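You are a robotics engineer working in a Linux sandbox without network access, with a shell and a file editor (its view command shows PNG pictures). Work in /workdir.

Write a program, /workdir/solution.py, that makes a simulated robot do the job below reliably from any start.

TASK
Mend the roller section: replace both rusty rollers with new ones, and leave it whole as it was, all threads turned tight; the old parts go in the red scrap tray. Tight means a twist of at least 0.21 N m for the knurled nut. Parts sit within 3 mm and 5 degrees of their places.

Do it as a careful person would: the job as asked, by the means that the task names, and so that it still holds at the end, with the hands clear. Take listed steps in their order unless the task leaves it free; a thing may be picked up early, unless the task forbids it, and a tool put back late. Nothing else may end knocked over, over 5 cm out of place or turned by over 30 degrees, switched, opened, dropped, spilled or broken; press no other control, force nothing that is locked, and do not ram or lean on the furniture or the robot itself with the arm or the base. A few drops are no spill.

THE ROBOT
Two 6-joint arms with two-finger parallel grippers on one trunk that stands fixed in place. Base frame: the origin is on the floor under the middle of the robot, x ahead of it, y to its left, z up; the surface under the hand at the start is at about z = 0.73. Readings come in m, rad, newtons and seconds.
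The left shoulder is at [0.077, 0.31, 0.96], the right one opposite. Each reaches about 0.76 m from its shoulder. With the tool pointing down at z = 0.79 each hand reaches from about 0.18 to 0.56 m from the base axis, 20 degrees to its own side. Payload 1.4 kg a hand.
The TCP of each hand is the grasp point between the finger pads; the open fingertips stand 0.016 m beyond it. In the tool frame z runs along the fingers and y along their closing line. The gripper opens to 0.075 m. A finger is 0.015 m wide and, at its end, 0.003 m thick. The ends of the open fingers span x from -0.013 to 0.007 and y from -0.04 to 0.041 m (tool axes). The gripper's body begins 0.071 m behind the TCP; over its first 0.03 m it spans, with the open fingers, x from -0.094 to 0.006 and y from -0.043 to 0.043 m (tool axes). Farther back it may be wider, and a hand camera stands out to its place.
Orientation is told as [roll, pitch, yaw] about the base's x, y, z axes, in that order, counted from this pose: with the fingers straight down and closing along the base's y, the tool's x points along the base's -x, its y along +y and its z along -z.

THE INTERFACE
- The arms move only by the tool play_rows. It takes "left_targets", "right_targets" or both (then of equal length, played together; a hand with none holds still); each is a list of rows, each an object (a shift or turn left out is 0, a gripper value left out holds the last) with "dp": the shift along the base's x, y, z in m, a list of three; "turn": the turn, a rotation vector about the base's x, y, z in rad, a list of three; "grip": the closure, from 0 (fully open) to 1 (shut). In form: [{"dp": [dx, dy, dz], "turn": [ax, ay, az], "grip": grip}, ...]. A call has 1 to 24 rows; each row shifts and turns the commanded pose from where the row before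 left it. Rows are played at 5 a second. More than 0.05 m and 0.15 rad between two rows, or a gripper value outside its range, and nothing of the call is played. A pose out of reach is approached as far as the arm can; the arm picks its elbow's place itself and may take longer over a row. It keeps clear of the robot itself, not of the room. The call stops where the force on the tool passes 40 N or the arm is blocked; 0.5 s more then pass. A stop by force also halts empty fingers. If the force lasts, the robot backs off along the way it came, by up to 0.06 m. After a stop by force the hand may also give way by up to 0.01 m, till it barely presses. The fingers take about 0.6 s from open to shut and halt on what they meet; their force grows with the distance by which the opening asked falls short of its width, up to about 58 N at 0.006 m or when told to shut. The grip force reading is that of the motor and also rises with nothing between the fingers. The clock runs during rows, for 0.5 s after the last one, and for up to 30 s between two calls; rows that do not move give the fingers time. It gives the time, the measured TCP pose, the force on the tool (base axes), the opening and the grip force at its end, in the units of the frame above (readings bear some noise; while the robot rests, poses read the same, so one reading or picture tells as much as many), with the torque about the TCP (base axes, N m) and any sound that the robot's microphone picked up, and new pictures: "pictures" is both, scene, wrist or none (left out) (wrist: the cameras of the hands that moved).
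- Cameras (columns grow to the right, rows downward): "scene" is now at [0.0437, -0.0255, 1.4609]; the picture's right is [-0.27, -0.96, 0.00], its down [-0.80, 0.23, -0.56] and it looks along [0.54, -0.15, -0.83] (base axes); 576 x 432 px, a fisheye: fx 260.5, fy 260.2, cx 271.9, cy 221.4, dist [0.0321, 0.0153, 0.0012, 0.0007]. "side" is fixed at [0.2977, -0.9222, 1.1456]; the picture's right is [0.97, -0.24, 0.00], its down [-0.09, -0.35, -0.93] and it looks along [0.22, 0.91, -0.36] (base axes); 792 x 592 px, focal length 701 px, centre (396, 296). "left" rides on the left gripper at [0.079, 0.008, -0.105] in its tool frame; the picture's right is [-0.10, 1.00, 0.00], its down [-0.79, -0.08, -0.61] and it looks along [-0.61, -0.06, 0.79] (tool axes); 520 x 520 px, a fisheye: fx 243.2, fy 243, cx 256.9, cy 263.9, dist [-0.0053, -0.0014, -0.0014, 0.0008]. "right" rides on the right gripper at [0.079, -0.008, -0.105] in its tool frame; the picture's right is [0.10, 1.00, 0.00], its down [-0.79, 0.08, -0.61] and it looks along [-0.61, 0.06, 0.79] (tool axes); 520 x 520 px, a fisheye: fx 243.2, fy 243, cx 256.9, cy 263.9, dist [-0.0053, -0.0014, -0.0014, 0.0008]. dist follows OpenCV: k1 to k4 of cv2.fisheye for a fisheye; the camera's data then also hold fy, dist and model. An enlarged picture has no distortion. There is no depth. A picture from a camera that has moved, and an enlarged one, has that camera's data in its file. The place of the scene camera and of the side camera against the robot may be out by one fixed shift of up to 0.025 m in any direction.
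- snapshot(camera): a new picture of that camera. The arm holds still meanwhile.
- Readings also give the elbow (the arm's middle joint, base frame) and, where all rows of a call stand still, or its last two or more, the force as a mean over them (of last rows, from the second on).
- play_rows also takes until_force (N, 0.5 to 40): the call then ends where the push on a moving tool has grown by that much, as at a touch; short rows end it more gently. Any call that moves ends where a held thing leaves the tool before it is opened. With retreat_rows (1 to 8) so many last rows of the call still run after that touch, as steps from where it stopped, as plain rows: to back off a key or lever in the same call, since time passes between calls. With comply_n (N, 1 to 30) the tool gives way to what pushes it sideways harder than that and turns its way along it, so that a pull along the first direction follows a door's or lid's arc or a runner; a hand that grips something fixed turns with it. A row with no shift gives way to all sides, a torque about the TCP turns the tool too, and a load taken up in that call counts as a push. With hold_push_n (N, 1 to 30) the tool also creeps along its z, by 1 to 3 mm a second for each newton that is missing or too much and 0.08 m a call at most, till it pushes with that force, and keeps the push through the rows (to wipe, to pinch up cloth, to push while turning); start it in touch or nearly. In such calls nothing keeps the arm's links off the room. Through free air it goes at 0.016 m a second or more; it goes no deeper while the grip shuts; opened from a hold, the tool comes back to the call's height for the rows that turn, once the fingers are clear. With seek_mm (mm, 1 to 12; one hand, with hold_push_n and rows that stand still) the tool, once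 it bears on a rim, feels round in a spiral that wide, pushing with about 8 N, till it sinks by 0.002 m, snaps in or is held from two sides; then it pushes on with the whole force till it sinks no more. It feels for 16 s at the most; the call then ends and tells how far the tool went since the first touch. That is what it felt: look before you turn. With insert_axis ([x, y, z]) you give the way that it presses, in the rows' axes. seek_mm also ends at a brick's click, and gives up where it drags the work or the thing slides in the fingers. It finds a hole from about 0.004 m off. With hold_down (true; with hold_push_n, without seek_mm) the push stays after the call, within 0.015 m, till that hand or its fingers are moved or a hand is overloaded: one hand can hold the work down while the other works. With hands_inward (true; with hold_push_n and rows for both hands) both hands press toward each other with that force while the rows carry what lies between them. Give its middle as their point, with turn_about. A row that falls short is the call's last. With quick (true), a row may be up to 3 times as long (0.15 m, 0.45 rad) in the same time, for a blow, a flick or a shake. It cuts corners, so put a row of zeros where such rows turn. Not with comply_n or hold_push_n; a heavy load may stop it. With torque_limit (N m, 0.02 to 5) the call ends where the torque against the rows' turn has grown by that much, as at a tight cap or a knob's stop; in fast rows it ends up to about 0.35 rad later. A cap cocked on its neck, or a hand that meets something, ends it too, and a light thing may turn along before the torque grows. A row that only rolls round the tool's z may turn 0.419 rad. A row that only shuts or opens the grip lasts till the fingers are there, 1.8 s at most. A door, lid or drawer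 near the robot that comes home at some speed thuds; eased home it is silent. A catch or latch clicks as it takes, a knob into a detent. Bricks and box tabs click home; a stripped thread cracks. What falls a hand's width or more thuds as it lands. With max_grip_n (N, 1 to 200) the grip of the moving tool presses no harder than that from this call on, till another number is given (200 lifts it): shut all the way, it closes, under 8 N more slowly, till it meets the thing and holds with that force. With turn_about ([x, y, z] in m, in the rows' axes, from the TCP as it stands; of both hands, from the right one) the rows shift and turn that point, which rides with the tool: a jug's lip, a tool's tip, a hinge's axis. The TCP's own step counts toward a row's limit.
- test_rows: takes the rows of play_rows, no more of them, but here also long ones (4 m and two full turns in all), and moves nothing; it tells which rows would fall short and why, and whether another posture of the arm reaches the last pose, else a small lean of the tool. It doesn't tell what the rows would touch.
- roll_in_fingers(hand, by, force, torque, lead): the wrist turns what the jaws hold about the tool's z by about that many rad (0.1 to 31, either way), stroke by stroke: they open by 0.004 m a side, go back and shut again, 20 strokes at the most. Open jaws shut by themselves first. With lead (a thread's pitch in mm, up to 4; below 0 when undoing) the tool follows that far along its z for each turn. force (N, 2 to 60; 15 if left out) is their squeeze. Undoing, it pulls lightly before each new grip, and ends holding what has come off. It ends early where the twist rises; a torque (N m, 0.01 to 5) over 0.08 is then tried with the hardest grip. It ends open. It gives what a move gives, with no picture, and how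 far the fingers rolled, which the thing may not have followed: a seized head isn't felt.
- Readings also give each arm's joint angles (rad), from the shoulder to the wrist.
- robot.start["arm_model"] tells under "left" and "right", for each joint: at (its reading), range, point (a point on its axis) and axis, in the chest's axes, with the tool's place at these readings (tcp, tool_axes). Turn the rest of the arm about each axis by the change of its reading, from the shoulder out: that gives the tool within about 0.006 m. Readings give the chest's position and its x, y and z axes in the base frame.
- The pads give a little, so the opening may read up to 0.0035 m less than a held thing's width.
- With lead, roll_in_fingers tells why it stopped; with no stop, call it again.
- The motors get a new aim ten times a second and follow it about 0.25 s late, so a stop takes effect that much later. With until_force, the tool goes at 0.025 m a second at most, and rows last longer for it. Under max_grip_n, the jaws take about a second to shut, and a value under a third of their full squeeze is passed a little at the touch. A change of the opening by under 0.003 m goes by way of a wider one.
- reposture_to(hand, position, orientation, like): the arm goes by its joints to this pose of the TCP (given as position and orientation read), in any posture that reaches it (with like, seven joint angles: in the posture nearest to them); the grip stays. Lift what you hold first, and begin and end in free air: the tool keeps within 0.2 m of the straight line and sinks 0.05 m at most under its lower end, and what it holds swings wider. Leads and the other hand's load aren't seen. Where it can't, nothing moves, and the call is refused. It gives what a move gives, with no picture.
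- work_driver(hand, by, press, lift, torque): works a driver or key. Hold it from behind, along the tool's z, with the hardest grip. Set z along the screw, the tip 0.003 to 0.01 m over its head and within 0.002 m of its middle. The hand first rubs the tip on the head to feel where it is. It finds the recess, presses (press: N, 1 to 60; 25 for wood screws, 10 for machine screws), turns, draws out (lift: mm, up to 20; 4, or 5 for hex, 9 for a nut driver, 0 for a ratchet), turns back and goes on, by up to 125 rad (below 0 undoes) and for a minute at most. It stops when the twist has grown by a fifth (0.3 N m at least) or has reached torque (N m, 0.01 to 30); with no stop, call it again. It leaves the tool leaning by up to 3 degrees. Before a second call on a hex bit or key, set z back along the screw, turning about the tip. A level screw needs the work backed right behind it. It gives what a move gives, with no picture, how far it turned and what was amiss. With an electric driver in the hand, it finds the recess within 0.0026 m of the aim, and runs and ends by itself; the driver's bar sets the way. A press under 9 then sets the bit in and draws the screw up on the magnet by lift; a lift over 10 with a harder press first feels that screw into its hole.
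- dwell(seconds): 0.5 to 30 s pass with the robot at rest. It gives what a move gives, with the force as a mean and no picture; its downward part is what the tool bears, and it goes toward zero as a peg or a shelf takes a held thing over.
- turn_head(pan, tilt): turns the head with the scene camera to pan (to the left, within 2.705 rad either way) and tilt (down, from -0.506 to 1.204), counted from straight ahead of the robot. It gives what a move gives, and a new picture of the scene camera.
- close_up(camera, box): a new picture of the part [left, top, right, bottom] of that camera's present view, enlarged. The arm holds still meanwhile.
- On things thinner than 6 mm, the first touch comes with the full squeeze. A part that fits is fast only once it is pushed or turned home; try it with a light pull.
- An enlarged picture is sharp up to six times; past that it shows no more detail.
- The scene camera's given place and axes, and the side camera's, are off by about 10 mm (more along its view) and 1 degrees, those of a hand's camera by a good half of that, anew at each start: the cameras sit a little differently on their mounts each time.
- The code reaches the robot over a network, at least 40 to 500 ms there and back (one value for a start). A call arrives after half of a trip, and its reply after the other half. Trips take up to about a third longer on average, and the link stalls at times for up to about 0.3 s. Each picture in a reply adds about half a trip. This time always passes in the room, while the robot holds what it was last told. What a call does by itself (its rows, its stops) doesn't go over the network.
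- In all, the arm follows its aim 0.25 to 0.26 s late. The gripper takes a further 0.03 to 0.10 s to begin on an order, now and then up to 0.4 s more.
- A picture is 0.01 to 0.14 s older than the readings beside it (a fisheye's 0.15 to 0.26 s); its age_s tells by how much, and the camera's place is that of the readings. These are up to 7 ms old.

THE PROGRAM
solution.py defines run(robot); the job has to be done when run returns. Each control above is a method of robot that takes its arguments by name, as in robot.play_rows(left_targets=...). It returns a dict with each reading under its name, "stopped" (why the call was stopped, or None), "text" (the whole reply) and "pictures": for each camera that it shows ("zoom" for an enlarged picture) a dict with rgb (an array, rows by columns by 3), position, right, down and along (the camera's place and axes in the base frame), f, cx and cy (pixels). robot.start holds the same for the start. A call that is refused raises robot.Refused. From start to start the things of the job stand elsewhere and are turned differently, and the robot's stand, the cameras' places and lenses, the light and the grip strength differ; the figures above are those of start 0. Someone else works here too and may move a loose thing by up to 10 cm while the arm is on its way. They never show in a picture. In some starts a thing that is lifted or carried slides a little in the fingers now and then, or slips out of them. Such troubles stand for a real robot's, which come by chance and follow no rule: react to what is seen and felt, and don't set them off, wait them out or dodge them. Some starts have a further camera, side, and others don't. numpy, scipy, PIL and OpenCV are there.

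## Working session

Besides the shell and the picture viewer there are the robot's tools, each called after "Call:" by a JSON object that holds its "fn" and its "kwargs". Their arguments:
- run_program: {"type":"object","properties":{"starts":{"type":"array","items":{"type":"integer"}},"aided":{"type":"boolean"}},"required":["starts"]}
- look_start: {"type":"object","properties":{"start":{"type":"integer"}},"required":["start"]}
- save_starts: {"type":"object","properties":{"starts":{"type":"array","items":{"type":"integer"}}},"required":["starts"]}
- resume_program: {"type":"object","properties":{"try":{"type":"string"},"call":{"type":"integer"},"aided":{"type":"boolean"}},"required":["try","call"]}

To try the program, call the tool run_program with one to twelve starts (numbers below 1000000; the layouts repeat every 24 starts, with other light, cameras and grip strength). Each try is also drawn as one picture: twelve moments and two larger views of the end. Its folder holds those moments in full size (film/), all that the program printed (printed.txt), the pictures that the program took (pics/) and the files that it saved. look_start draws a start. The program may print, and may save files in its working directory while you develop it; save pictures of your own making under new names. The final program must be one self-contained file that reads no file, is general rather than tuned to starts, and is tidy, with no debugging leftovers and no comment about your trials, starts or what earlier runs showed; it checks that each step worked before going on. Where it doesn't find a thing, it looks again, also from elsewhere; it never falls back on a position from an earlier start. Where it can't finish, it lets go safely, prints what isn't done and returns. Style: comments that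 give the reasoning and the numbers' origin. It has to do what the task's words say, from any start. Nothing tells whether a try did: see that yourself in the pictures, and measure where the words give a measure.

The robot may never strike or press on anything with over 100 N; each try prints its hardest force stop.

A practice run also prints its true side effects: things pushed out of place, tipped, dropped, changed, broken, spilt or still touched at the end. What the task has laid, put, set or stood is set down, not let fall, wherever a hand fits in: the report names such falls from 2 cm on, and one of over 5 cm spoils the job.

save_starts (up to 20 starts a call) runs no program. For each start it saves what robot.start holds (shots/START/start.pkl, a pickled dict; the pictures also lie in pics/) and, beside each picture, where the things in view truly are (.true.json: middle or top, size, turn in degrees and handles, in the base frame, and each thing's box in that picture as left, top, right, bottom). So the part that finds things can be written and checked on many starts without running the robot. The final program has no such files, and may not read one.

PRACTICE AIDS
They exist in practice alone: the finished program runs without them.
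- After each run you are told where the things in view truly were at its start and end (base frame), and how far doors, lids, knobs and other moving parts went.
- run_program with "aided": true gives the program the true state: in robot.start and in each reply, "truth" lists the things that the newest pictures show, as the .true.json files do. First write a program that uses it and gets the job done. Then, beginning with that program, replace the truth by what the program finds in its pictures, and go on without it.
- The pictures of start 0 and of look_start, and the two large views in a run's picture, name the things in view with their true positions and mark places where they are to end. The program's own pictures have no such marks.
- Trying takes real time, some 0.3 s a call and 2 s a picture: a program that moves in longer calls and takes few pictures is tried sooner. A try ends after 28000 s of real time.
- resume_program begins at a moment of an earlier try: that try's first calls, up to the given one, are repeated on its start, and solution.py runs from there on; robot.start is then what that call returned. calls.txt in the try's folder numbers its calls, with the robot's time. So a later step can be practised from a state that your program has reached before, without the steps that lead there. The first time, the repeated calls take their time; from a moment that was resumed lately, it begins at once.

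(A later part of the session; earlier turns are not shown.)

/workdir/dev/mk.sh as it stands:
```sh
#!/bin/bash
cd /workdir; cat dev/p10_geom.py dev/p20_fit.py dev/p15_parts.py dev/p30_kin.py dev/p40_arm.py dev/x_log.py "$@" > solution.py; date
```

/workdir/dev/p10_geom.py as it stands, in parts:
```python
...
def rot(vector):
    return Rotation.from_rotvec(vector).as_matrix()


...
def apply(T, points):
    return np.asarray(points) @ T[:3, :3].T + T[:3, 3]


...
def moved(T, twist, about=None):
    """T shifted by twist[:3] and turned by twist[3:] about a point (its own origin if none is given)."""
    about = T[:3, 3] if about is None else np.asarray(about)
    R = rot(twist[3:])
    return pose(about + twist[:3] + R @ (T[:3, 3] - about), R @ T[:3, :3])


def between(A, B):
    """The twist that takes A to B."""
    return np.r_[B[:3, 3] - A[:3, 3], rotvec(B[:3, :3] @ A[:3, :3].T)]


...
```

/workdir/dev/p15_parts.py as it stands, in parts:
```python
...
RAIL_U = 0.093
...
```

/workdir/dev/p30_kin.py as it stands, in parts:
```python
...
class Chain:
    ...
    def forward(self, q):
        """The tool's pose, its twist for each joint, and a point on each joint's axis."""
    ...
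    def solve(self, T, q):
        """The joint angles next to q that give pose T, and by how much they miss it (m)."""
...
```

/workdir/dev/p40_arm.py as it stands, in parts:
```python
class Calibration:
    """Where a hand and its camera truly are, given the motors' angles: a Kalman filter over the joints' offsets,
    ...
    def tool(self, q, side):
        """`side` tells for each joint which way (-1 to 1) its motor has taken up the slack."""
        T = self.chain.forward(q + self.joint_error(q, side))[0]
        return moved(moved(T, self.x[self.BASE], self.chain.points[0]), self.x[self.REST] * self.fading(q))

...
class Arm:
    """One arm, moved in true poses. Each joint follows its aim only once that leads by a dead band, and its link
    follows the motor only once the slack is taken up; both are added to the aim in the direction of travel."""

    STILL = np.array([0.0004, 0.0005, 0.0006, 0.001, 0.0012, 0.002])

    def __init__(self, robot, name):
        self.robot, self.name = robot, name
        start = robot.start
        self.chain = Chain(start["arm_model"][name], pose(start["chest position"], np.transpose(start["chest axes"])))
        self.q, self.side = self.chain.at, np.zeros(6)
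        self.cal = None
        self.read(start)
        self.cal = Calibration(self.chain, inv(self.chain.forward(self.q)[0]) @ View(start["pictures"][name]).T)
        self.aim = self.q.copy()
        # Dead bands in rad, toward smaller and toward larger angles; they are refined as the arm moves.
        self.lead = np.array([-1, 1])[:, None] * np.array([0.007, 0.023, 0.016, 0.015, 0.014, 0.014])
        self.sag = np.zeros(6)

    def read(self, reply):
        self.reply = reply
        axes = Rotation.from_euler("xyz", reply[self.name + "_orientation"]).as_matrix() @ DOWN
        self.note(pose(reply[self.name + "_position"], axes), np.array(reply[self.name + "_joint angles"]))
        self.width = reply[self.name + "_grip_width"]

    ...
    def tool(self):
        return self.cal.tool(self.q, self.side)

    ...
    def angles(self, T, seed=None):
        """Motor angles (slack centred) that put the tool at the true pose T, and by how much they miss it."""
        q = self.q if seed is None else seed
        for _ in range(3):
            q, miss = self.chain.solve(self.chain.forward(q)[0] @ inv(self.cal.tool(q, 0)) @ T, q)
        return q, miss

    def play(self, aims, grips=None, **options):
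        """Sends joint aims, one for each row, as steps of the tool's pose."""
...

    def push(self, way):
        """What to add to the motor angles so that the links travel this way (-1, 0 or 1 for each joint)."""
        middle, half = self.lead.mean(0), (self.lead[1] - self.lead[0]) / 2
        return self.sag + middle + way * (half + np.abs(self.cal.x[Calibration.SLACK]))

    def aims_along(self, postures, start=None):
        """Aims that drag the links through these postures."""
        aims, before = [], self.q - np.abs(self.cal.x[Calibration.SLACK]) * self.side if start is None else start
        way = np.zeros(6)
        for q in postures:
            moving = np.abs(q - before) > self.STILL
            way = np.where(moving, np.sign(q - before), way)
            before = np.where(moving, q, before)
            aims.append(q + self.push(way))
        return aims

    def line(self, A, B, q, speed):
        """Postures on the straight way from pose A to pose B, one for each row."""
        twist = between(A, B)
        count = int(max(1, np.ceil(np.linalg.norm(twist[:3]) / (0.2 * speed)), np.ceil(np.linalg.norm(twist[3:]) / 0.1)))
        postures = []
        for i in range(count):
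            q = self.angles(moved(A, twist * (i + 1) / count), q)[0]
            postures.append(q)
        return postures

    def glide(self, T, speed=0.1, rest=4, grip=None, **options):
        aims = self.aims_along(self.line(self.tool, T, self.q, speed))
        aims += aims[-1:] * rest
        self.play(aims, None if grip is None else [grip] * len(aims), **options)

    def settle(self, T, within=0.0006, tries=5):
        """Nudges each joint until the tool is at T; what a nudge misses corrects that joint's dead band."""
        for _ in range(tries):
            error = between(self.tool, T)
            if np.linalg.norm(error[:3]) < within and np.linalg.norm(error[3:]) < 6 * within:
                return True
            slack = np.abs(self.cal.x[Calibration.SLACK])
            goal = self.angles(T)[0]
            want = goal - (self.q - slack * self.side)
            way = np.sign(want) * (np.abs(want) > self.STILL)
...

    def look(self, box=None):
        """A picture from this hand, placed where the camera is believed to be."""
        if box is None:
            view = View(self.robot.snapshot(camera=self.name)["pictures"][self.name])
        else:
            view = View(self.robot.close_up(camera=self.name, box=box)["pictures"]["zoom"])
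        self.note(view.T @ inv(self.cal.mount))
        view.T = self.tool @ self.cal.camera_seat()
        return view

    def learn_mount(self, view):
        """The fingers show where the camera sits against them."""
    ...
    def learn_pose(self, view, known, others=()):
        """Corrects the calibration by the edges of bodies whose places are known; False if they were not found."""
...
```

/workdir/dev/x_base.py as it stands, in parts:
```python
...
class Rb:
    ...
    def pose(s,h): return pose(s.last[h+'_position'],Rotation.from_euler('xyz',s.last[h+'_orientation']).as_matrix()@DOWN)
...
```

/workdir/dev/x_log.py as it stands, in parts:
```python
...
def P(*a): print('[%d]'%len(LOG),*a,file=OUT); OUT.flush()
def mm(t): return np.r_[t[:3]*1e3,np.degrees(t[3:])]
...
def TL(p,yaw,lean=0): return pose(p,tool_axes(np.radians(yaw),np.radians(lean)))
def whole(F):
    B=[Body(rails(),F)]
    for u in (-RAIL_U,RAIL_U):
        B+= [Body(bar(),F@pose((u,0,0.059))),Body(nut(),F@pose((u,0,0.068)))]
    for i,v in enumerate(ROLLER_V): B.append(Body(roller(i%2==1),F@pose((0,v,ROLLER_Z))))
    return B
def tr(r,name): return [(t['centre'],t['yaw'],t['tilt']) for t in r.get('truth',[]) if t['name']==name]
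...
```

View /workdir/tmp/a.png

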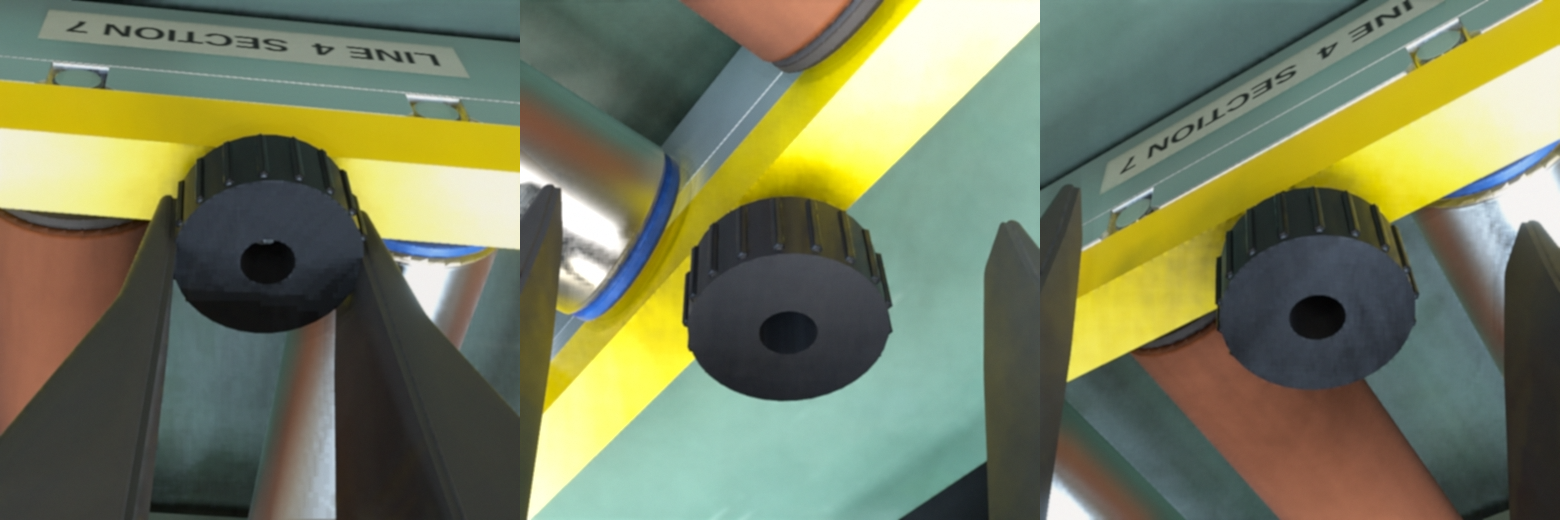

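```bash
cd /workdir; python3 - <<'EOF'
s=open('dev/p40_arm.py').read()
a=s.index('    def push('); b=s.index('    def look(')
s=s[:a]+'''    def push(self, way):
        """What to add to the motor angles so that the links travel this way (-1, 0 or 1 for each joint)."""
        middle, half = self.lead.mean(0), (self.lead[1] - self.lead[0]) / 2
        return self.sag + middle + way * (half + self.slack)

    @property
    def slack(self):
        return np.abs(self.cal.x[Calibration.SLACK])

    def aims_along(self, postures):
        """Aims that drag the links through these postures, and the way each joint went last."""
        aims, way = [], np.zeros(6)
        mark = before = self.q - self.slack * self.side
        for q in postures:
            moving = np.abs(q - mark) > self.STILL
            way, mark = np.where(moving, np.sign(q - mark), way), np.where(moving, q, mark)
            aims.append(q + self.push(way) + self.LATE * (q - before) / 0.2)
            before = q
        return aims, way

    def follow(self, postures, rest=4, grips=None, free=True, **options):
        """Runs through postures, one for each row. In free air, how far the joints that moved to the last then
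        trail their aims corrects their dead bands."""
        postures = list(postures)
        start = self.q
        aims, way = self.aims_along(postures + postures[-1:] * rest)
        if grips is not None:
            grips = list(np.broadcast_to(grips, len(postures)))
            grips += grips[-1:] * rest
        self.play(aims, grips, **options)
        if free and rest > 2:
            run_up = np.abs(postures[-1] - ([start] + postures)[-4:][0])
            for j in np.flatnonzero((run_up > 0.008) & (way != 0)):
                lead = self.lead[int(way[j] > 0)]
                lead[j] += 0.7 * np.clip(self.aim[j] - self.q[j] - self.sag[j] - lead[j], -0.012, 0.012)

    def line(self, A, B, q, speed):
        """Postures on the straight way from pose A to pose B, one for each row."""
        twist = between(A, B)
        count = int(max(1, np.ceil(np.linalg.norm(twist[:3]) / (0.2 * speed)), np.ceil(np.linalg.norm(twist[3:]) / 0.1)))
        postures = []
        for i in range(count):
            q = self.angles(moved(A, twist * (i + 1) / count), q)[0]
            postures.append(q)
        return postures

    def glide(self, T, speed=0.1, rest=4, grip=None, **options):
        self.follow(self.line(self.tool, T, self.q, speed), rest, grip, **options)

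    def run_up(self, q):
        """A short way down to posture q on which every joint moves enough to slide evenly instead of jumping."""
        J = self.chain.forward(q)[1]
        back = np.linalg.solve(J.T @ J + 1e-4 * np.eye(6), J.T @ np.r_[0, 0, 0.008, 0, 0, 0])
        back[[0, 4, 5]] = 1e-6 * np.array([1, -np.sign(J[:3, 0] @ J[:3, 4]), 1])
        back = np.sign(back) * np.clip(np.abs(back), (0.009, 0.02, 0.02, 0.02, 0.02, 0.02), 0.05)
        return [q + share * back for share in (1, 1, 1, 2 / 3, 1 / 3, 0)]

    def settle(self, T, within=0.0006, tries=4):
        """Comes down to T again and again until the tool is there."""
        for _ in range(tries):
            if np.linalg.norm(between(self.tool, T)[:3]) < within:
                return True
            self.follow(self.run_up(self.angles(T)[0]), rest=3)
            P('   settle',mm(between(T,self.tool)),np.round((self.aim-self.q)*1e3,1))
        return np.linalg.norm(between(self.tool, T)[:3]) < within

'''+s[b:]
s=s.replace("    STILL = np.array([0.0004, 0.0005, 0.0006, 0.001, 0.0012, 0.002])","    STILL = np.array([0.001, 0.002, 0.002, 0.003, 0.003, 0.003])\n    LATE = np.array([0, 0, 0, 0.12, 0.12, 0.12])")
s=s.replace("np.array([0.007, 0.023, 0.016, 0.015, 0.014, 0.014])","np.array([0.0055, 0.02, 0.012, 0.014, 0.014, 0.015])")
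open('dev/p40_arm.py','w').write(s)
EOF
cat > dev/e4.py <<'EOF'
def main(r):
    A=Arm(r,'right'); Lf=Arm(r,'left')
    c=np.mean([t[0] for t in tr(r.start,'guide bar')],0)
    F=pose((c[0],c[1],0.73)); W=whole(F)
    Lf.glide(TL([0.2,0.55,0.98],40),speed=0.2)
    def see(tag,W=W):
        r.tag=tag; v=A.look(); ok=A.learn_pose(v,W); P(tag,ok,'%.2f'%A.last[0],mm(A.last[1])); return v
    def at(T,tag='',**k):
        A.glide(T,**k); P(tag,'glide err',mm(between(T,A.tool)))
    N=apply(F,(-RAIL_U,0,0.082))
    A.glide(TL(N+[0.06,0,0.09],0,10),rest=6)
    v=A.look(); P('mount',A.learn_mount(v),A.cal.x[18:24]*1e3); A.learn_pose(v,W); P(A.last[0],mm(A.last[1]))
    at(TL(N+[0,0,0.05],60,0)); see('a')
    at(TL(N+[0,0,0.04],-40,0)); see('b')
    A.settle(TL(N+[0,0,0.04],-40,0),within=0.0001,tries=5)
    C=pose((0.002,0,-0.009))
    def G(yaw,dz=0): return TL(N+[0,0,dz],yaw,0)@C
    at(G(-40),speed=0.03,grip=0.3); see('d')
    turned=0; y0,y1=-40,90
    def arc(a,b,z0,z1,q,step=15):
        n=int(np.ceil(abs(b-a)/step)); out=[]
        for i in range(1,n+1): q=A.angles(G(a+(b-a)*i/n,z0+(z1-z0)*i/n),q)[0]; out.append(q)
        return out
    def playq(aims,grips,**k):
        rows=[];T=A.chain.forward(A.aim)[0]
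        for a,g in zip(aims,grips):
            T,b=A.chain.forward(a)[0],T; s=between(b,T); rows.append(dict(dp=s[:3].tolist(),turn=s[3:].tolist(),grip=g))
        A.aim=aims[-1]; A.read(r.play_rows(right_targets=rows,quick=True,**k))
        if A.reply['stopped']: P('STOP',A.reply['stopped'],A.reply['text'][:200])
    for i in range(22):
        z0=min(turned/360*0.00125,0.008); z1=min((turned+y1-y0)/360*0.00125,0.008)
        r.tag='stroke'
        qs=[A.angles(G(y0,z0))[0]]*3
        if i==0:
            for d in (2,4,6,8,12):
                qq=qs+arc(y0,y0+d,0,0,A.q)*3; playq(A.aims_along(qq)[0],[0.72]*len(qq)); qs=[]
                P('break',d,mm(between(G(y0+d),A.tool)),A.reply['right_torque'],A.reply['right_gripper_force'],A.width)
        qs=qs+arc(y0+(12 if i==0 else 0),y1,z0,z1,A.q); qs+=qs[-1:]
        playq(A.aims_along(qs)[0],[0.65]*len(qs)); turned+=y1-y0
        P('turn',turned,mm(between(G(y1,z1),A.tool)),A.reply['right_torque'],A.reply['right_contact_force'],A.reply['right_gripper_force'],A.width,A.reply['time'])
        if turned>5.3*360:
            T=A.tool; A.glide(G(y1,z1+0.012),speed=0.03,rest=2,free=False); up=A.tool[2,3]-T[2,3]
            P('pull',up*1e3,A.reply['right_contact_force'],A.reply['stopped'])
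            if up>0.006: break
            A.glide(G(y1,z1),rest=1,free=False)
        qs=qs[-1:]*2+arc(y1,y0,z1,z1,A.q); qs+=qs[-1:]
        playq(A.aims_along(qs)[0],[0.3]*len(qs))
        P('   back',mm(between(G(y0,z1),A.tool)),A.width)
        if i%4==0 or turned>5*360: P(tr(r.snapshot(camera='right'),'knurled nut')[:1])
    at(G(20,0.04)); see('nut up',W[:2]+W[3:]); A.look([200,150,340,330]); P(tr(r.last,'knurled nut'))
    at(G(0,0.04)@pose((0,0,0),rot(Y*0.0))); 
    Pk=apply(F,(-0.02,-0.21,0.014))
    at(TL(Pk+[0,0,0.1],0)@C); at(TL(Pk+[0,0,0.004],0)@C,speed=0.05); at(TL(Pk+[0,0,-0.003],0)@C,speed=0.02,free=False)
    A.play([A.aim]*3,[0.3]*3); A.look([200,150,340,330]); at(TL(Pk+[0,0,0.11],0)@C); 
    W2=W[:2]+W[3:]
    at(TL(N+[0.03,0,0.03],0,35)); see('stud',W2); A.look([200,150,340,290])
    B=apply(F,(-RAIL_U,-0.07,0.059))
    B=apply(F,(-RAIL_U,0,0.059))
    at(TL(B+[0,0,0.06],90),grip=0.55); see('bar',W2); A.settle(TL(B+[0,0,0.05],90))
    at(TL(B+[0,0.002,0.010],90),speed=0.03); see('bar2',W2)
    A.play([A.aim]*4,[1]*4); P(A.width,A.reply['right_gripper_force']); A.look()
    at(TL(B+[0,0.002,0.03],90),speed=0.02,free=False); P(tr(r.snapshot(camera='right'),'guide bar'),A.reply['right_contact_force'])
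    at(TL(B+[0,0.002,0.06],90),speed=0.02,free=False); P(tr(r.snapshot(camera='right'),'guide bar'),A.reply['right_contact_force'],(A.aim-A.q)*1e3)
    r.tag='held'; A.look([180,140,360,320]); r.snapshot(camera='side')
    at(TL(B+[0,0.002,0.10],90),free=False)
    Pk=apply(F,(-0.15,0,0.009))
    at(TL(Pk+[0,0,0.15],90),free=False); at(TL(Pk+[0,0,0.02],90),free=False,speed=0.05);  at(TL(Pk+[0,0,0.008],90),free=False,speed=0.02)
    A.play([A.aim]*3,[0.55]*3); at(TL(Pk+[0,0,0.15],90),grip=0.55); P(tr(r.snapshot(camera='right'),'guide bar'))
    W3=W[:1]+W[3:]
    for tag,p,yaw,lean,boxes in [('v1',(-0.06,0,0.10),0,30,[[200,130,340,270],[90,120,230,260]]),('v2',(-0.093,-0.09,0.11),0,-20,[[200,100,340,240],[110,100,250,240]]),('v3',(-0.093,-0.10,0.10),90,25,[[200,120,340,260]])]:
        at(TL(apply(F,p),yaw,lean),grip=0); see(tag,W3)
        for bx in boxes: A.look(bx)
EOF
dev/mk.sh dev/e4.py
```

```text
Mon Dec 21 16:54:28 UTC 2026
```

Call:
{"fn": "run_program", "kwargs": {"starts": [1,17], "aided": true}}

```text
start 1: the program ran to its end; ended at 233 s after 109 calls; force stops 0; side effects: none; picture: runs/008_start1/film.png
truly, at the start (base frame, m): steel roller middle [0.324, 0.208, 0.758], turned -98.0 degrees; steel roller middle [0.395, -0.155, 0.774], turned -90.0 degrees; steel roller middle [0.518, 0.042, 0.75], turned 126.0 degrees; steel roller middle [0.395, -0.295, 0.774], turned -90.0 degrees; guide bar middle [0.302, -0.19, 0.789], turned -90.0 degrees; guide bar middle [0.488, -0.19, 0.789], turned -90.0 degrees; knurled nut middle [0.302, -0.19, 0.808], turned -90.0 degrees; knurled nut middle [0.488, -0.19, 0.808], turned -90.0 degrees; rusty roller middle [0.395, -0.085, 0.774], turned -90.0 degrees; rusty roller middle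 [0.395, -0.225, 0.774], turned -90.0 degrees; red scrap tray top [0.365, -0.525, 0.733], turned -90.0 degrees; roller cradle middle [0.319, 0.172, 0.74], turned -98.0 degrees; scrap tray middle [0.365, -0.525, 0.752], turned -90.0 degrees; leaflet middle [0.707, -0.303, 0.863], turned -87.0 degrees
truly, at the end (base frame, m): steel roller middle [0.324, 0.208, 0.758], turned -98.0 degrees; steel roller middle [0.395, -0.155, 0.774], turned -90.0 degrees; steel roller middle [0.518, 0.042, 0.75], turned 126.0 degrees; steel roller middle [0.395, -0.295, 0.774], turned -90.0 degrees; guide bar middle [0.244, -0.192, 0.739], turned -90.0 degrees; guide bar middle [0.488, -0.19, 0.789], turned -90.0 degrees; knurled nut middle [0.373, -0.404, 0.74], turned -104.0 degrees; knurled nut middle [0.488, -0.19, 0.808], turned -90.0 degrees; rusty roller middle [0.395, -0.085, 0.774], turned -90.0 degrees; rusty roller middle [0.395, -0.225, 0.774], turned -90.0 degrees; red scrap tray top [0.365, -0.525, 0.733], turned -90.0 degrees; scrap tray middle [0.365, -0.525, 0.752], turned -90.0 degrees; spare reflector middle [0.345, 0.635, 0.739], turned 10.0 degrees; brown mailer right inner wall middle [0.31, 0.761, 0.731], turned to 0.0 degrees (shut 90.0, open 0.0); brown mailer right wall top middle [0.31, 0.795, 0.731], turned to 0.0 degrees (shut 90.0, open 0.0); brown mailer right front ear middle [0.213, 0.835, 0.731], turned to -0.0 degrees (shut 90.0, open 0.0)
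truly, parts that move: brown mailer right front ear turns from 90 (shut) to 0 (open) degrees: -0 at the start, -0 to -0 on the way, -0 at the end; brown mailer right outer wall turns from 90 (shut) to 0 (open) degrees: 0 at the start, 0 to 0 on the way, 0 at the end; brown mailer right inner wall turns from 90 (shut) to 0 (open) degrees: 0 at the start, 0 to 0 on the way, 0 at the end; brown mailer right wall top turns from 90 (shut) to 0 (open) degrees: 0 at the start, 0 to 0 on the way, 0 at the end

start 17: the program ran to its end; ended at 266 s after 111 calls; force stops 0; side effects: none; picture: runs/008_start17/film.png
truly, at the start (base frame, m): steel roller middle [0.436, 0.35, 0.75], turned -113.0 degrees; steel roller middle [0.445, -0.105, 0.774], turned -90.0 degrees; steel roller middle [0.482, 0.094, 0.758], turned -91.0 degrees; steel roller middle [0.445, -0.245, 0.774], turned -90.0 degrees; guide bar middle [0.352, -0.14, 0.789], turned -90.0 degrees; guide bar middle [0.538, -0.14, 0.789], turned -90.0 degrees; knurled nut middle [0.352, -0.14, 0.808], turned -90.0 degrees; knurled nut middle [0.538, -0.14, 0.808], turned -90.0 degrees; rusty roller middle [0.445, -0.035, 0.774], turned -90.0 degrees; rusty roller middle [0.445, -0.175, 0.774], turned -90.0 degrees; red scrap tray top [0.415, -0.475, 0.733], turned -90.0 degrees; roller cradle middle [0.482, 0.13, 0.74], turned -91.0 degrees; scrap tray middle [0.415, -0.475, 0.752], turned -90.0 degrees
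truly, at the end (base frame, m): steel roller middle [0.436, 0.35, 0.75], turned -113.0 degrees; steel roller middle [0.445, -0.105, 0.774], turned -90.0 degrees; steel roller middle [0.482, 0.094, 0.758], turned -91.0 degrees; steel roller middle [0.445, -0.245, 0.774], turned -90.0 degrees; guide bar middle [0.294, -0.142, 0.739], turned -90.0 degrees; guide bar middle [0.538, -0.14, 0.789], turned -90.0 degrees; knurled nut middle [0.426, -0.349, 0.74], turned -104.0 degrees; knurled nut middle [0.538, -0.14, 0.808], turned -90.0 degrees; rusty roller middle [0.445, -0.035, 0.774], turned -90.0 degrees; rusty roller middle [0.445, -0.175, 0.774], turned -90.0 degrees; red scrap tray top [0.415, -0.475, 0.733], turned -90.0 degrees; scrap tray middle [0.415, -0.475, 0.752], turned -90.0 degrees; spare reflector middle [0.395, 0.685, 0.739], turned 10.0 degrees; brown mailer right inner wall middle [0.36, 0.811, 0.731], turned to 0.0 degrees (shut 90.0, open 0.0); roller cradle middle [0.482, 0.13, 0.74], turned -91.0 degrees; brown mailer right wall top middle [0.36, 0.845, 0.731], turned to 0.0 degrees (shut 90.0, open 0.0)
truly, parts that move: brown mailer right inner wall turns from 90 (shut) to 0 (open) degrees: 0 at the start, 0 to 0 on the way, 0 at the end; brown mailer right front ear turns from 90 (shut) to 0 (open) degrees: -0 at the start, -0 to -0 on the way, -0 at the end; brown mailer right outer wall turns from 90 (shut) to 0 (open) degrees: 0 at the start, 0 to 0 on the way, 0 at the end; brown mailer right wall top turns from 90 (shut) to 0 (open) degrees: 0 at the start, 0 to 0 on the way, 0 at the end
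```

```bash
cd /workdir; ls runs; cut -c1-200 runs/008*/out.txt
```

```text
003_start0
004_start1
005_start1
006_start1
007_start1
008_start1
008_start17
[3] mount 0.9743589743589743 [ 1.43 -8.11  0.71  1.28  0.16  1.63]
[3] 0.7407063197026023 [-1.53  0.4   1.12 -0.98 -0.86  2.03]
[4]  glide err [-1.3  -0.69 -0.07 -0.    0.25  0.55]
[5] a True 0.71 [ 1.58  0.47  0.74 -0.62 -0.14  0.2 ]
[6]  glide err [ 0.01  0.98  0.62 -0.13  0.07 -0.35]
[7] b True 0.80 [-0.73  1.12 -0.62  0.24 -0.08  0.06]
[8]    settle [ 0.3   0.1  -0.26  0.01 -0.08 -0.18] [ -8.   17.5  10.8 -12.7 -16.7 -11.3]
[9]    settle [-0.02  0.07 -0.72 -0.02  0.1  -0.18] [ -8.2  14.7  11.  -12.9 -17.6 -13.6]
[10]    settle [-0.3   0.1  -0.89  0.07 -0.09 -0.19] [ -8.4  17.4   5.6  -6.9 -17.  -16. ]
[11]    settle [ 0.32 -0.2   0.46  0.23  0.07 -0.06] [ -4.9  17.2  10.  -12.  -12.8 -12.5]
[12]    settle [ 0.75 -0.5   0.31  0.09  0.05 -0.01] [ -7.6  15.5  13.7 -14.8 -16.3  -9.9]
[13]  glide err [ 0.07 -0.81 -0.29  0.05  0.08  0.1 ]
[14] d True 0.77 [ 0.09 -0.7  -0.46 -0.08 -0.19 -0.07]
[15] break 2 [-0.22 -0.86 -0.4   0.    0.07 -0.52] [-0.08, 0.06, -0.08] 58.1 0.0286
[16] break 4 [ 0.07 -0.66 -0.47 -0.06 -0.09 -0.75] [-0.1, 0.39, -0.09] 57.3 0.0286
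[17] break 6 [-0.1  -0.67 -0.41 -0.09  0.06 -0.62] [-0.05, 0.03, -0.08] 57.3 0.0286
[18] break 8 [ 0.2  -0.53 -0.34 -0.05 -0.13 -0.33] [0.17, 0.1, -0.04] 57.4 0.0286
[19] break 12 [-0.14 -0.56 -0.34 -0.03 -0.05 -0.55] [-0.09, 0.09, -0.09] 57.9 0.0286
[20] turn 130 [-0.45  1.03  0.09  0.17  0.27  1.01] [-0.03, 0.14, -0.01] [2.9, 0.1, -0.2] 19.1 0.0288 43.2
[21]    back [-0.26 -0.04 -0.55 -0.3   0.09 -0.83] 0.053
[22] [([0.302, -0.19, 0.809], 40.0, 0)]
[23] turn 260 [-0.65 -0.31  0.01  0.24  0.54  0.62] [-0.01, 0.18, 0.01] [3.7, -0.8, 0.7] 16.2 0.0287 49.9
[24]    back [-0.43 -0.09 -0.34 -0.19  0.04 -0.94] 0.0528
[25] turn 390 [-0.66  0.07  0.45  0.28  0.57  0.68] [0.0, 0.07, 0.04] [2.7, 0.6, 1.1] 15.1 0.0285 56.2
[26]    back [-0.54 -0.12 -0.49 -0.27  0.12 -1.06] 0.052
[27] turn 520 [-0.51  0.26  0.42  0.45  0.44  0.91] [0.0, -0.02, -0.02] [3.3, 0.5, 1.3] 7.2 0.0278 62.6
[28]    back [-0.72 -0.59 -0.86 -0.19  0.18 -0.94] 0.0522
[29] turn 650 [-0.21  0.26 -0.1   0.21  0.46  0.9 ] [-0.03, 0.14, -0.05] [3.1, 0.6, 0.1] 11.7 0.0277 69.2
[30]    back [-0.39 -0.54 -0.55 -0.12  0.13 -0.94] 0.0524
[31] [([0.302, -0.19, 0.811], -158.0, 0)]
[32] turn 780 [-0.26  0.09  0.2   0.21  0.23  0.73] [-0.03, 0.09, -0.05] [3.1, 1.2, 0.4] 8.8 0.028 75.7
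[33]    back [-0.44 -0.47 -0.66 -0.18  0.14 -0.83] 0.053
[34] turn 910 [-0.36 -0.53 -0.02  0.16  0.45  0.62] [0.03, 0.13, -0.03] [4.2, 1.0, 1.2] 13.2 0.0282 82.0
[35]    back [-0.13 -0.51 -0.79 -0.19  0.18 -1.17] 0.0522
[36] turn 1040 [-0.2  -0.4  -0.06  0.28  0.44  0.62] [-0.09, 0.13, -0.02] [4.0, 2.2, 0.3] 16.6 0.0285 88.4
[37]    back [-0.32 -0.72 -1.04 -0.19  0.18 -1.06] 0.0524
[38] turn 1170 [-0.3   0.45 -0.27  0.54  0.31  0.68] [-0.05, 0.24, -0.04] [3.7, 0.9, -0.2] 16.1 0.0287 94.9
[39]    back [-0.32 -1.37 -1.36 -0.1   0.09 -1.11] 0.0525
[40] [([0.302, -0.19, 0.813], 12.0, 0)]
[41] turn 1300 [-0.29  0.62 -0.87  0.51  0.38  0.74] [-0.07, 0.23, -0.01] [2.4, 0.3, -0.8] 21.8 0.0288 101.5
[42]    back [ 0.6  -1.55 -0.82 -0.13  0.01 -1.23] 0.0528
[43] turn 1430 [-0.56  0.91 -0.21  0.56  0.52  0.74] [-0.07, 0.19, 0.0] [2.4, 1.1, -0.1] 18.0 0.0288 107.9
[44]    back [ 0.76 -1.66 -0.73 -0.18  0.14 -1.23] 0.053
[45] turn 1560 [-0.04  1.09 -0.08  0.57  0.44  0.62] [0.02, 0.07, 0.01] [2.5, 1.3, 0.5] 22.9 0.029 114.2
[46]    back [ 0.41 -1.07 -0.51 -0.18  0.01 -1.17] 0.0531
[47] turn 1690 [-0.5   0.64  0.11  0.57  0.56  0.51] [-0.13, 0.12, 0.0] [2.3, 1.6, -0.4] 23.1 0.0291 120.7
[48]    back [ 0.32 -1.6  -0.63 -0.15  0.21 -1.34] 0.0518
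[49] [([0.302, -0.19, 0.814], -179.0, 0)]
[50] turn 1820 [-0.24  0.82 -0.13  0.45  0.45  0.39] [0.01, -0.01, -0.04] [2.9, 1.4, 0.3] 23.1 0.0292 127.3
[51]    back [ 1.5  -1.08 -0.57 -0.06  0.06 -1.23] 0.0522
[52] [([0.302, -0.19, 0.815], -47.0, 0)]
[53] turn 1950 [-0.14  1.58  0.34  0.8   0.55  0.46] [-0.03, 0.1, -0.03] [2.6, 1.6, -0.6] 22.5 0.0287 133.9
[54] pull 0.8619933235520794 [0.9, -0.3, -14.1] None
[56]    back [ 0.99 -2.18  0.12 -0.14 -0.01 -1.35] 0.053
[57] [([0.302, -0.19, 0.815], 85.0, 0)]
[58] turn 2080 [-0.18  1.4   0.72  0.56  0.57  0.63] [-0.08, 0.07, -0.01] [1.8, 2.1, 1.0] 16.6 0.0289 143.0
[59] pull 0.7516444460281546 [0.9, -0.2, -13.2] None
[61]    back [ 0.88 -1.75 -0.21 -0.13 -0.18 -1.64] 0.0528
[62] [([0.302, -0.19, 0.816], -145.0, 0)]
[63] turn 2210 [-0.19  1.18  0.3   0.86  0.78  0.41] [-0.04, 0.04, 0.0] [2.7, 1.2, 0.1] 14.8 0.0283 152.1
[64] pull 10.387347168234307 [0.3, -0.5, -2.5] None
[65]  glide err [-0.6  -2.22 -0.74 -0.08  0.3  -0.55]
[66] nut up True 0.76 [ 0.96  0.48 -0.72  0.11 -0.01 -0.09]
[67] [([0.3, -0.193, 0.847], -84.0, 1), ([0.488, -0.19, 0.808], -90.0, 0)]
[68]  glide err [-0.98 -0.88 -0.79  0.13  0.07 -0.18]
[69]  glide err [ 0.75 -0.86  0.79 -0.15  0.1  -0.12]
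[70]  glide err [ 3.13 -1.7   2.97 -0.37 -0.5  -0.22]
[71]  glide err [ 2.5  -1.26  4.   -0.28 -0.49 -0.23]
[74]  glide err [-1.14  0.19 -1.41  0.22  0.55 -0.28]
[75]  glide err [ 2.71  0.29  3.89  0.71 -0.8  -0.31]
[76] stud True 0.80 [-0.02  0.27  1.22 -0.04  0.15  0.06]
[78]  glide err [-1.02 -2.43 -1.54 -0.55  0.37  0.11]
[79] bar True 0.72 [ 0.85  0.55  0.13  0.19  0.06 -0.02]
[80]    settle [-0.45  0.02  0.91  0.14  0.11 -0.29] [  1.9  15.4  14.7 -16.6 -12.5 -14.2]
[81]    settle [ 0.25 -0.27  0.33  0.03  0.03 -0.15] [ -1.5  14.7  15.9 -17.1 -15.4 -13.9]
[82]  glide err [ 0.41 -0.97  0.14 -0.11  0.14  0.  ]
[83] bar2 True 0.72 [ 0.67 -0.64 -0.28  0.1  -0.14 -0.02]
[84] 0.0158 57.2
[86]  glide err [-0.83 -0.95 -5.28 -0.    0.56  0.05]
[87] [([0.301, -0.189, 0.804], -90.0, 0), ([0.488, -0.19, 0.789], -90.0, 0)] [0.9, -0.6, -5.8]
[88]  glide err [-0.78 -1.16 -5.22 -0.24  0.55  0.15]
[89] [([0.301, -0.189, 0.834], -90.0, 0), ([0.488, -0.19, 0.789], -90.0, 0)] [0.2, -0.7, -4.0] [ 14.56 -31.73 -14.29  13.31  18.04   9.28]
[92]  glide err [-0.69 -1.06 -3.85 -0.34  0.63  0.18]
[93]  glide err [ 1.3  -0.33 -2.62  0.06  0.12  0.05]
[94]  glide err [-1.85 -2.01 -1.62  0.06  0.12  0.05]
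[95]  glide err [-0.62 -1.04  1.69 -0.17  0.31  0.05]
[97]  glide err [-0.42 -0.54 -0.99 -0.15  0.27  0.31]
[98] [([0.244, -0.192, 0.739], -90.0, 0), ([0.488, -0.19, 0.789], -90.0, 0)]
[99]  glide err [ 0.85 -0.66 -0.57  0.22 -0.11 -0.13]
[100] v1 True 0.75 [-0.32  0.25  0.26 -0.01  0.06 -0.08]
[103]  glide err [ 1.25  0.09  0.94  0.24 -0.26  0.1 ]
[104] v2 True 0.69 [-0.82  0.14  0.04  0.13  0.05 -0.04]
[107]  glide err [ 2.13  0.26 -0.18 -0.31 -0.15  0.65]
[108] v3 True 0.68 [ 0.62 -0.23 -0.17  0.05 -0.5  -0.06]
[3] mount 0.9181818181818182 [ 3.92  5.37 -8.89 -0.9  -0.2  -1.12]
[3] 0.8160919540229885 [-1.45  0.42  1.   -0.3  -0.65  3.22]
[4]  glide err [ 0.95 -0.06 -0.07  0.23 -0.07  0.6 ]
[5] a True 0.82 [ 1.18  1.14 -0.63 -0.02 -0.09  0.08]
[6]  glide err [-0.41  0.41 -2.04 -0.39  0.29 -0.4 ]
[7] b True 0.80 [-0.76  0.99  0.3   0.29 -0.09  0.06]
[8]    settle [-0.    0.39 -0.85  0.05 -0.02 -0.23] [ -8.2  18.1  10.3  -7.5 -13.4 -11.1]
[9]    settle [-0.15 -0.33  0.21  0.22  0.    0.06] [-5.7 21.3  8.6 -8.  -9.9 -6.4]
[10]    settle [ 0.47 -0.32 -0.77  0.14 -0.03 -0.06] [ -6.5  19.4   7.7  -3.9 -12.6  -7.6]
[11]    settle [ 0.6  -0.21 -0.47  0.13  0.07  0.02] [ -7.3  16.8  10.7  -6.  -12.   -5.3]
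[12]    settle [ 0.41 -0.15  0.34  0.14  0.14 -0.08] [ -7.9  16.2  14.3 -10.8 -10.   -6.8]
[13]  glide err [-0.39 -0.39 -1.13 -0.11  0.06  0.26]
[14] d True 0.81 [ 0.74 -0.33  0.38 -0.01 -0.1  -0.03]
[15] break 2 [-0.07 -0.31 -0.73 -0.09  0.14 -0.93] [-0.03, 0.11, -0.08] 52.3 0.0287
[16] break 4 [ 0.4  -0.35 -0.86 -0.05  0.05 -0.54] [-0.02, 0.08, -0.08] 52.4 0.0287
[17] break 6 [ 0.11 -0.25 -0.43 -0.04 -0.06 -0.94] [-0.23, 0.49, -0.06] 52.5 0.0287
[18] break 8 [-0.19 -0.27 -0.62 -0.12  0.04 -0.02] [0.03, -0.06, 0.01] 52.6 0.0287
[19] break 12 [-0.05 -0.32 -0.55 -0.11  0.06 -0.29] [-0.02, -0.04, -0.06] 52.5 0.0287
[20] turn 130 [ 0.6   0.24 -0.5  -0.1   0.1   0.65] [0.03, -0.17, -0.04] [1.2, 1.0, 0.2] 27.7 0.0291 47.9
[21]    back [ 0.88  0.35 -0.66 -0.15  0.33 -1.01] 0.0528
[22] [([0.352, -0.14, 0.809], 40.0, 0)]
[23] turn 260 [ 0.67 -0.01  0.32  0.02  0.07  1.  ] [-0.02, 0.19, -0.01] [3.6, 1.3, 0.4] 26.0 0.0287 55.3
[24]    back [ 0.03  1.03 -0.08 -0.07  0.32 -0.83] 0.0526
[25] turn 390 [ 0.56 -0.77  0.72 -0.05  0.11  0.82] [0.01, 0.23, 0.05] [3.6, 1.4, -0.9] 20.6 0.0282 62.1
[26]    back [-0.39  0.13 -0.72 -0.1   0.39 -1.01] 0.0526
[27] turn 520 [ 0.66 -0.38  0.37 -0.05  0.11  0.77] [-0.07, 0.14, 0.02] [4.6, 1.5, -0.3] 18.7 0.0279 68.9
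[28]    back [ 0.3   0.83 -0.56 -0.1   0.39 -0.95] 0.0526
[29] turn 650 [ 0.89 -0.71  0.13 -0.11  0.22  0.76] [0.04, -0.01, -0.01] [2.7, 0.7, 0.5] 14.2 0.0274 75.7
[30]    back [-0.18  1.07 -0.29 -0.09  0.29 -0.95] 0.0526
[31] [([0.352, -0.14, 0.811], -157.0, 0)]
[32] turn 780 [ 0.64 -0.74  0.6   0.02  0.07  0.77] [-0.12, 0.18, 0.01] [3.5, 1.9, -0.7] 13.6 0.0275 83.2
[33]    back [-0.21 -0.17 -0.88 -0.1   0.4  -1.01] 0.0524
[34] turn 910 [ 0.46 -0.07  0.38 -0.01  0.03  0.82] [-0.06, 0.2, 0.02] [2.9, 0.4, -1.4] 14.1 0.0276 90.0
[35]    back [-0.55  1.07  0.19 -0.1   0.3  -1.07] 0.0529
[36] turn 1040 [ 0.68 -0.62  1.03 -0.08  0.13  0.71] [0.06, -0.07, 0.01] [3.0, 0.5, -0.2] 20.2 0.0282 96.8
[37]    back [ 0.16  0.63 -0.9  -0.08  0.2  -0.9 ] 0.0521
[38] turn 1170 [ 0.83 -0.33  0.24  0.01  0.07  1.  ] [0.02, 0.03, 0.04] [2.6, 0.2, 0.3] 19.9 0.0284 103.6
[39]    back [ 1.21  1.42  0.04  0.01  0.24 -0.95] 0.0521
[40] [([0.352, -0.14, 0.813], 14.0, 0)]
[41] turn 1300 [ 0.57 -0.38  0.66  0.04  0.09  0.88] [-0.13, 0.16, 0.0] [3.6, 1.9, -1.4] 24.8 0.0284 111.0
[42]    back [ 0.86  1.15  0.66 -0.03  0.2  -0.95] 0.0526
[43] turn 1430 [ 0.87 -0.08  1.01  0.04  0.09  0.88] [-0.11, 0.15, 0.0] [4.4, 2.5, 0.1] 24.6 0.0288 117.8
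[44]    back [ 1.08  1.65  0.79 -0.03  0.24 -0.84] 0.0527
[45] turn 1560 [ 0.66 -0.15  1.01 -0.02  0.13  0.71] [-0.08, 0.09, 0.02] [4.0, 1.2, 0.6] 29.6 0.0287 124.6
[46]    back [ 0.7   1.74  0.38 -0.07  0.28 -0.89] 0.0529
[47] turn 1690 [ 0.46 -0.41  0.72 -0.09  0.17  0.59] [-0.07, 0.03, 0.0] [3.3, 1.6, 0.3] 29.8 0.029 131.3
[48]    back [ 0.6   1.33  0.32 -0.07  0.28 -1.07] 0.0529
[49] [([0.352, -0.14, 0.814], -177.0, 0)]
[50] turn 1820 [ 0.6   0.13  0.89 -0.06  0.15  0.76] [-0.09, 0.0, -0.04] [4.2, 2.5, -0.3] 30.7 0.0292 138.7
[51]    back [ 1.54  1.62  0.61 -0.1   0.28 -0.9 ] 0.0529
[52] [([0.352, -0.14, 0.815], -46.0, 0)]
[53] turn 1950 [ 0.72  0.29  0.94 -0.12  0.26  0.76] [-0.08, -0.11, 0.01] [1.9, 2.6, 1.2] 29.9 0.0289 146.1
[54] pull 0.9651908156524946 [-0.5, -0.3, -12.4] None
[56]    back [ 1.19  1.65 -0.67 -0.03  0.16 -0.84] 0.0526
[57] [([0.352, -0.14, 0.815], 85.0, 0)]
[58] turn 2080 [ 0.32  0.31 -0.1  -0.29  0.35  0.7 ] [0.01, -0.26, -0.01] [2.3, 0.2, -0.1] 26.1 0.029 156.4
[59] pull 0.6309422598751446 [-1.2, 0.9, -8.9] None
[61]    back [ 1.63  1.43 -0.05 -0.07  0.23 -0.89] 0.0529
[62] [([0.352, -0.14, 0.816], -144.0, 0)]
[63] turn 2210 [ 1.18  0.32  0.26 -0.21  0.35  0.99] [-0.02, 0.01, 0.04] [3.1, 1.5, -0.1] 19.6 0.0287 167.0
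[64] pull 11.699789830344919 [-0.1, -0.3, -2.4] None
[65]  glide err [ 1.    1.57 -0.8  -0.08  0.13 -0.16]
[66] nut up True 0.79 [ 0.25  0.6  -0.78  0.06  0.06 -0.06]
[67] [([0.353, -0.138, 0.847], -85.0, 0), ([0.538, -0.14, 0.808], -90.0, 0)]
[68]  glide err [ 2.07  1.8   2.38  0.19 -0.3   0.07]
[69]  glide err [ 2.26 -0.64  2.14 -0.07 -0.31 -0.26]
[70]  glide err [-0.49  2.13 -0.68 -0.05  0.12  0.23]
[71]  glide err [ 2.75  1.63  3.64 -0.12 -0.54  0.17]
[74]  glide err [ 0.97  1.44  1.29 -0.13 -0.09  0.08]
[75]  glide err [ 0.32  1.2   1.72 -0.24 -0.39  0.42]
[76] stud True 0.79 [-0.27  0.49  1.3  -0.02  0.1   0.11]
[78]  glide err [ 0.34 -1.48 -1.9  -0.24  0.07  0.19]
[79] bar True 0.79 [ 0.16 -0.38 -0.49  0.15 -0.06 -0.15]
[80]    settle [ 0.57 -0.66  0.63  0.14 -0.11 -0.05] [-9.  14.2 18.  -5.2 -9.6 -6.4]
[81]    settle [-0.12 -1.33 -0.63 -0.02  0.11 -0.01] [ -5.9  13.5  15.1  -4.4 -10.2  -4.9]
[82]    settle [ 0.85 -0.93  0.17  0.08 -0.03 -0.08] [ -7.1  14.1  17.1  -5.5 -10.1  -5.7]
[83]    settle [ 0.86 -0.89 -0.06  0.12 -0.07 -0.02] [-6.9 15.3 15.8 -2.7 -9.1 -3.6]
[84]  glide err [ 1.04 -0.91 -1.14 -0.09  0.19  0.24]
[85] bar2 True 0.75 [ 0.21 -0.5  -0.17 -0.07 -0.13  0.04]
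[86] 0.0156 52.8
[88]  glide err [ 0.07 -0.85 -6.13 -0.02  0.09  0.41]
[89] [([0.352, -0.139, 0.804], -90.0, 0), ([0.538, -0.14, 0.789], -90.0, 0)] [0.2, -0.3, -4.7]
[90]  glide err [-0.47 -0.81 -5.94 -0.18  0.41  0.44]
[91] [([0.352, -0.14, 0.834], -90.0, 0), ([0.538, -0.14, 0.789], -90.0, 0)] [0.5, 0.4, -4.0] [  7.9  -43.33 -14.16  21.11   4.1   13.63]
[94]  glide err [-0.65 -0.57 -5.83 -0.23  0.37  0.5 ]
[95]  glide err [ 0.45 -1.14 -2.97 -0.15  0.25  0.12]
[96]  glide err [-0.78 -1.93 -3.42 -0.14  0.24  0.24]
[97]  glide err [-0.31 -1.19  0.36 -0.18  0.33  0.24]
[99]  glide err [-0.06  0.15  0.37  0.17 -0.06  0.36]
[100] [([0.294, -0.142, 0.739], -90.0, 0), ([0.538, -0.14, 0.789], -90.0, 0)]
[101]  glide err [ 0.13 -0.06 -1.15 -0.21  0.05  0.01]
[102] v1 True 0.76 [-0.38 -0.06  0.57 -0.01  0.29 -0.01]
[105]  glide err [ 0.46  0.01  2.75 -0.48 -0.11 -0.17]
[106] v2 True 0.69 [-0.02  0.22 -0.2   0.05 -0.08 -0.03]
[109]  glide err [-0.85  0.26 -1.29  0.23 -0.02  0.31]
[110] v3 True 0.74 [-0.97 -0.54  0.41 -0.14 -0.09  0.18]
```

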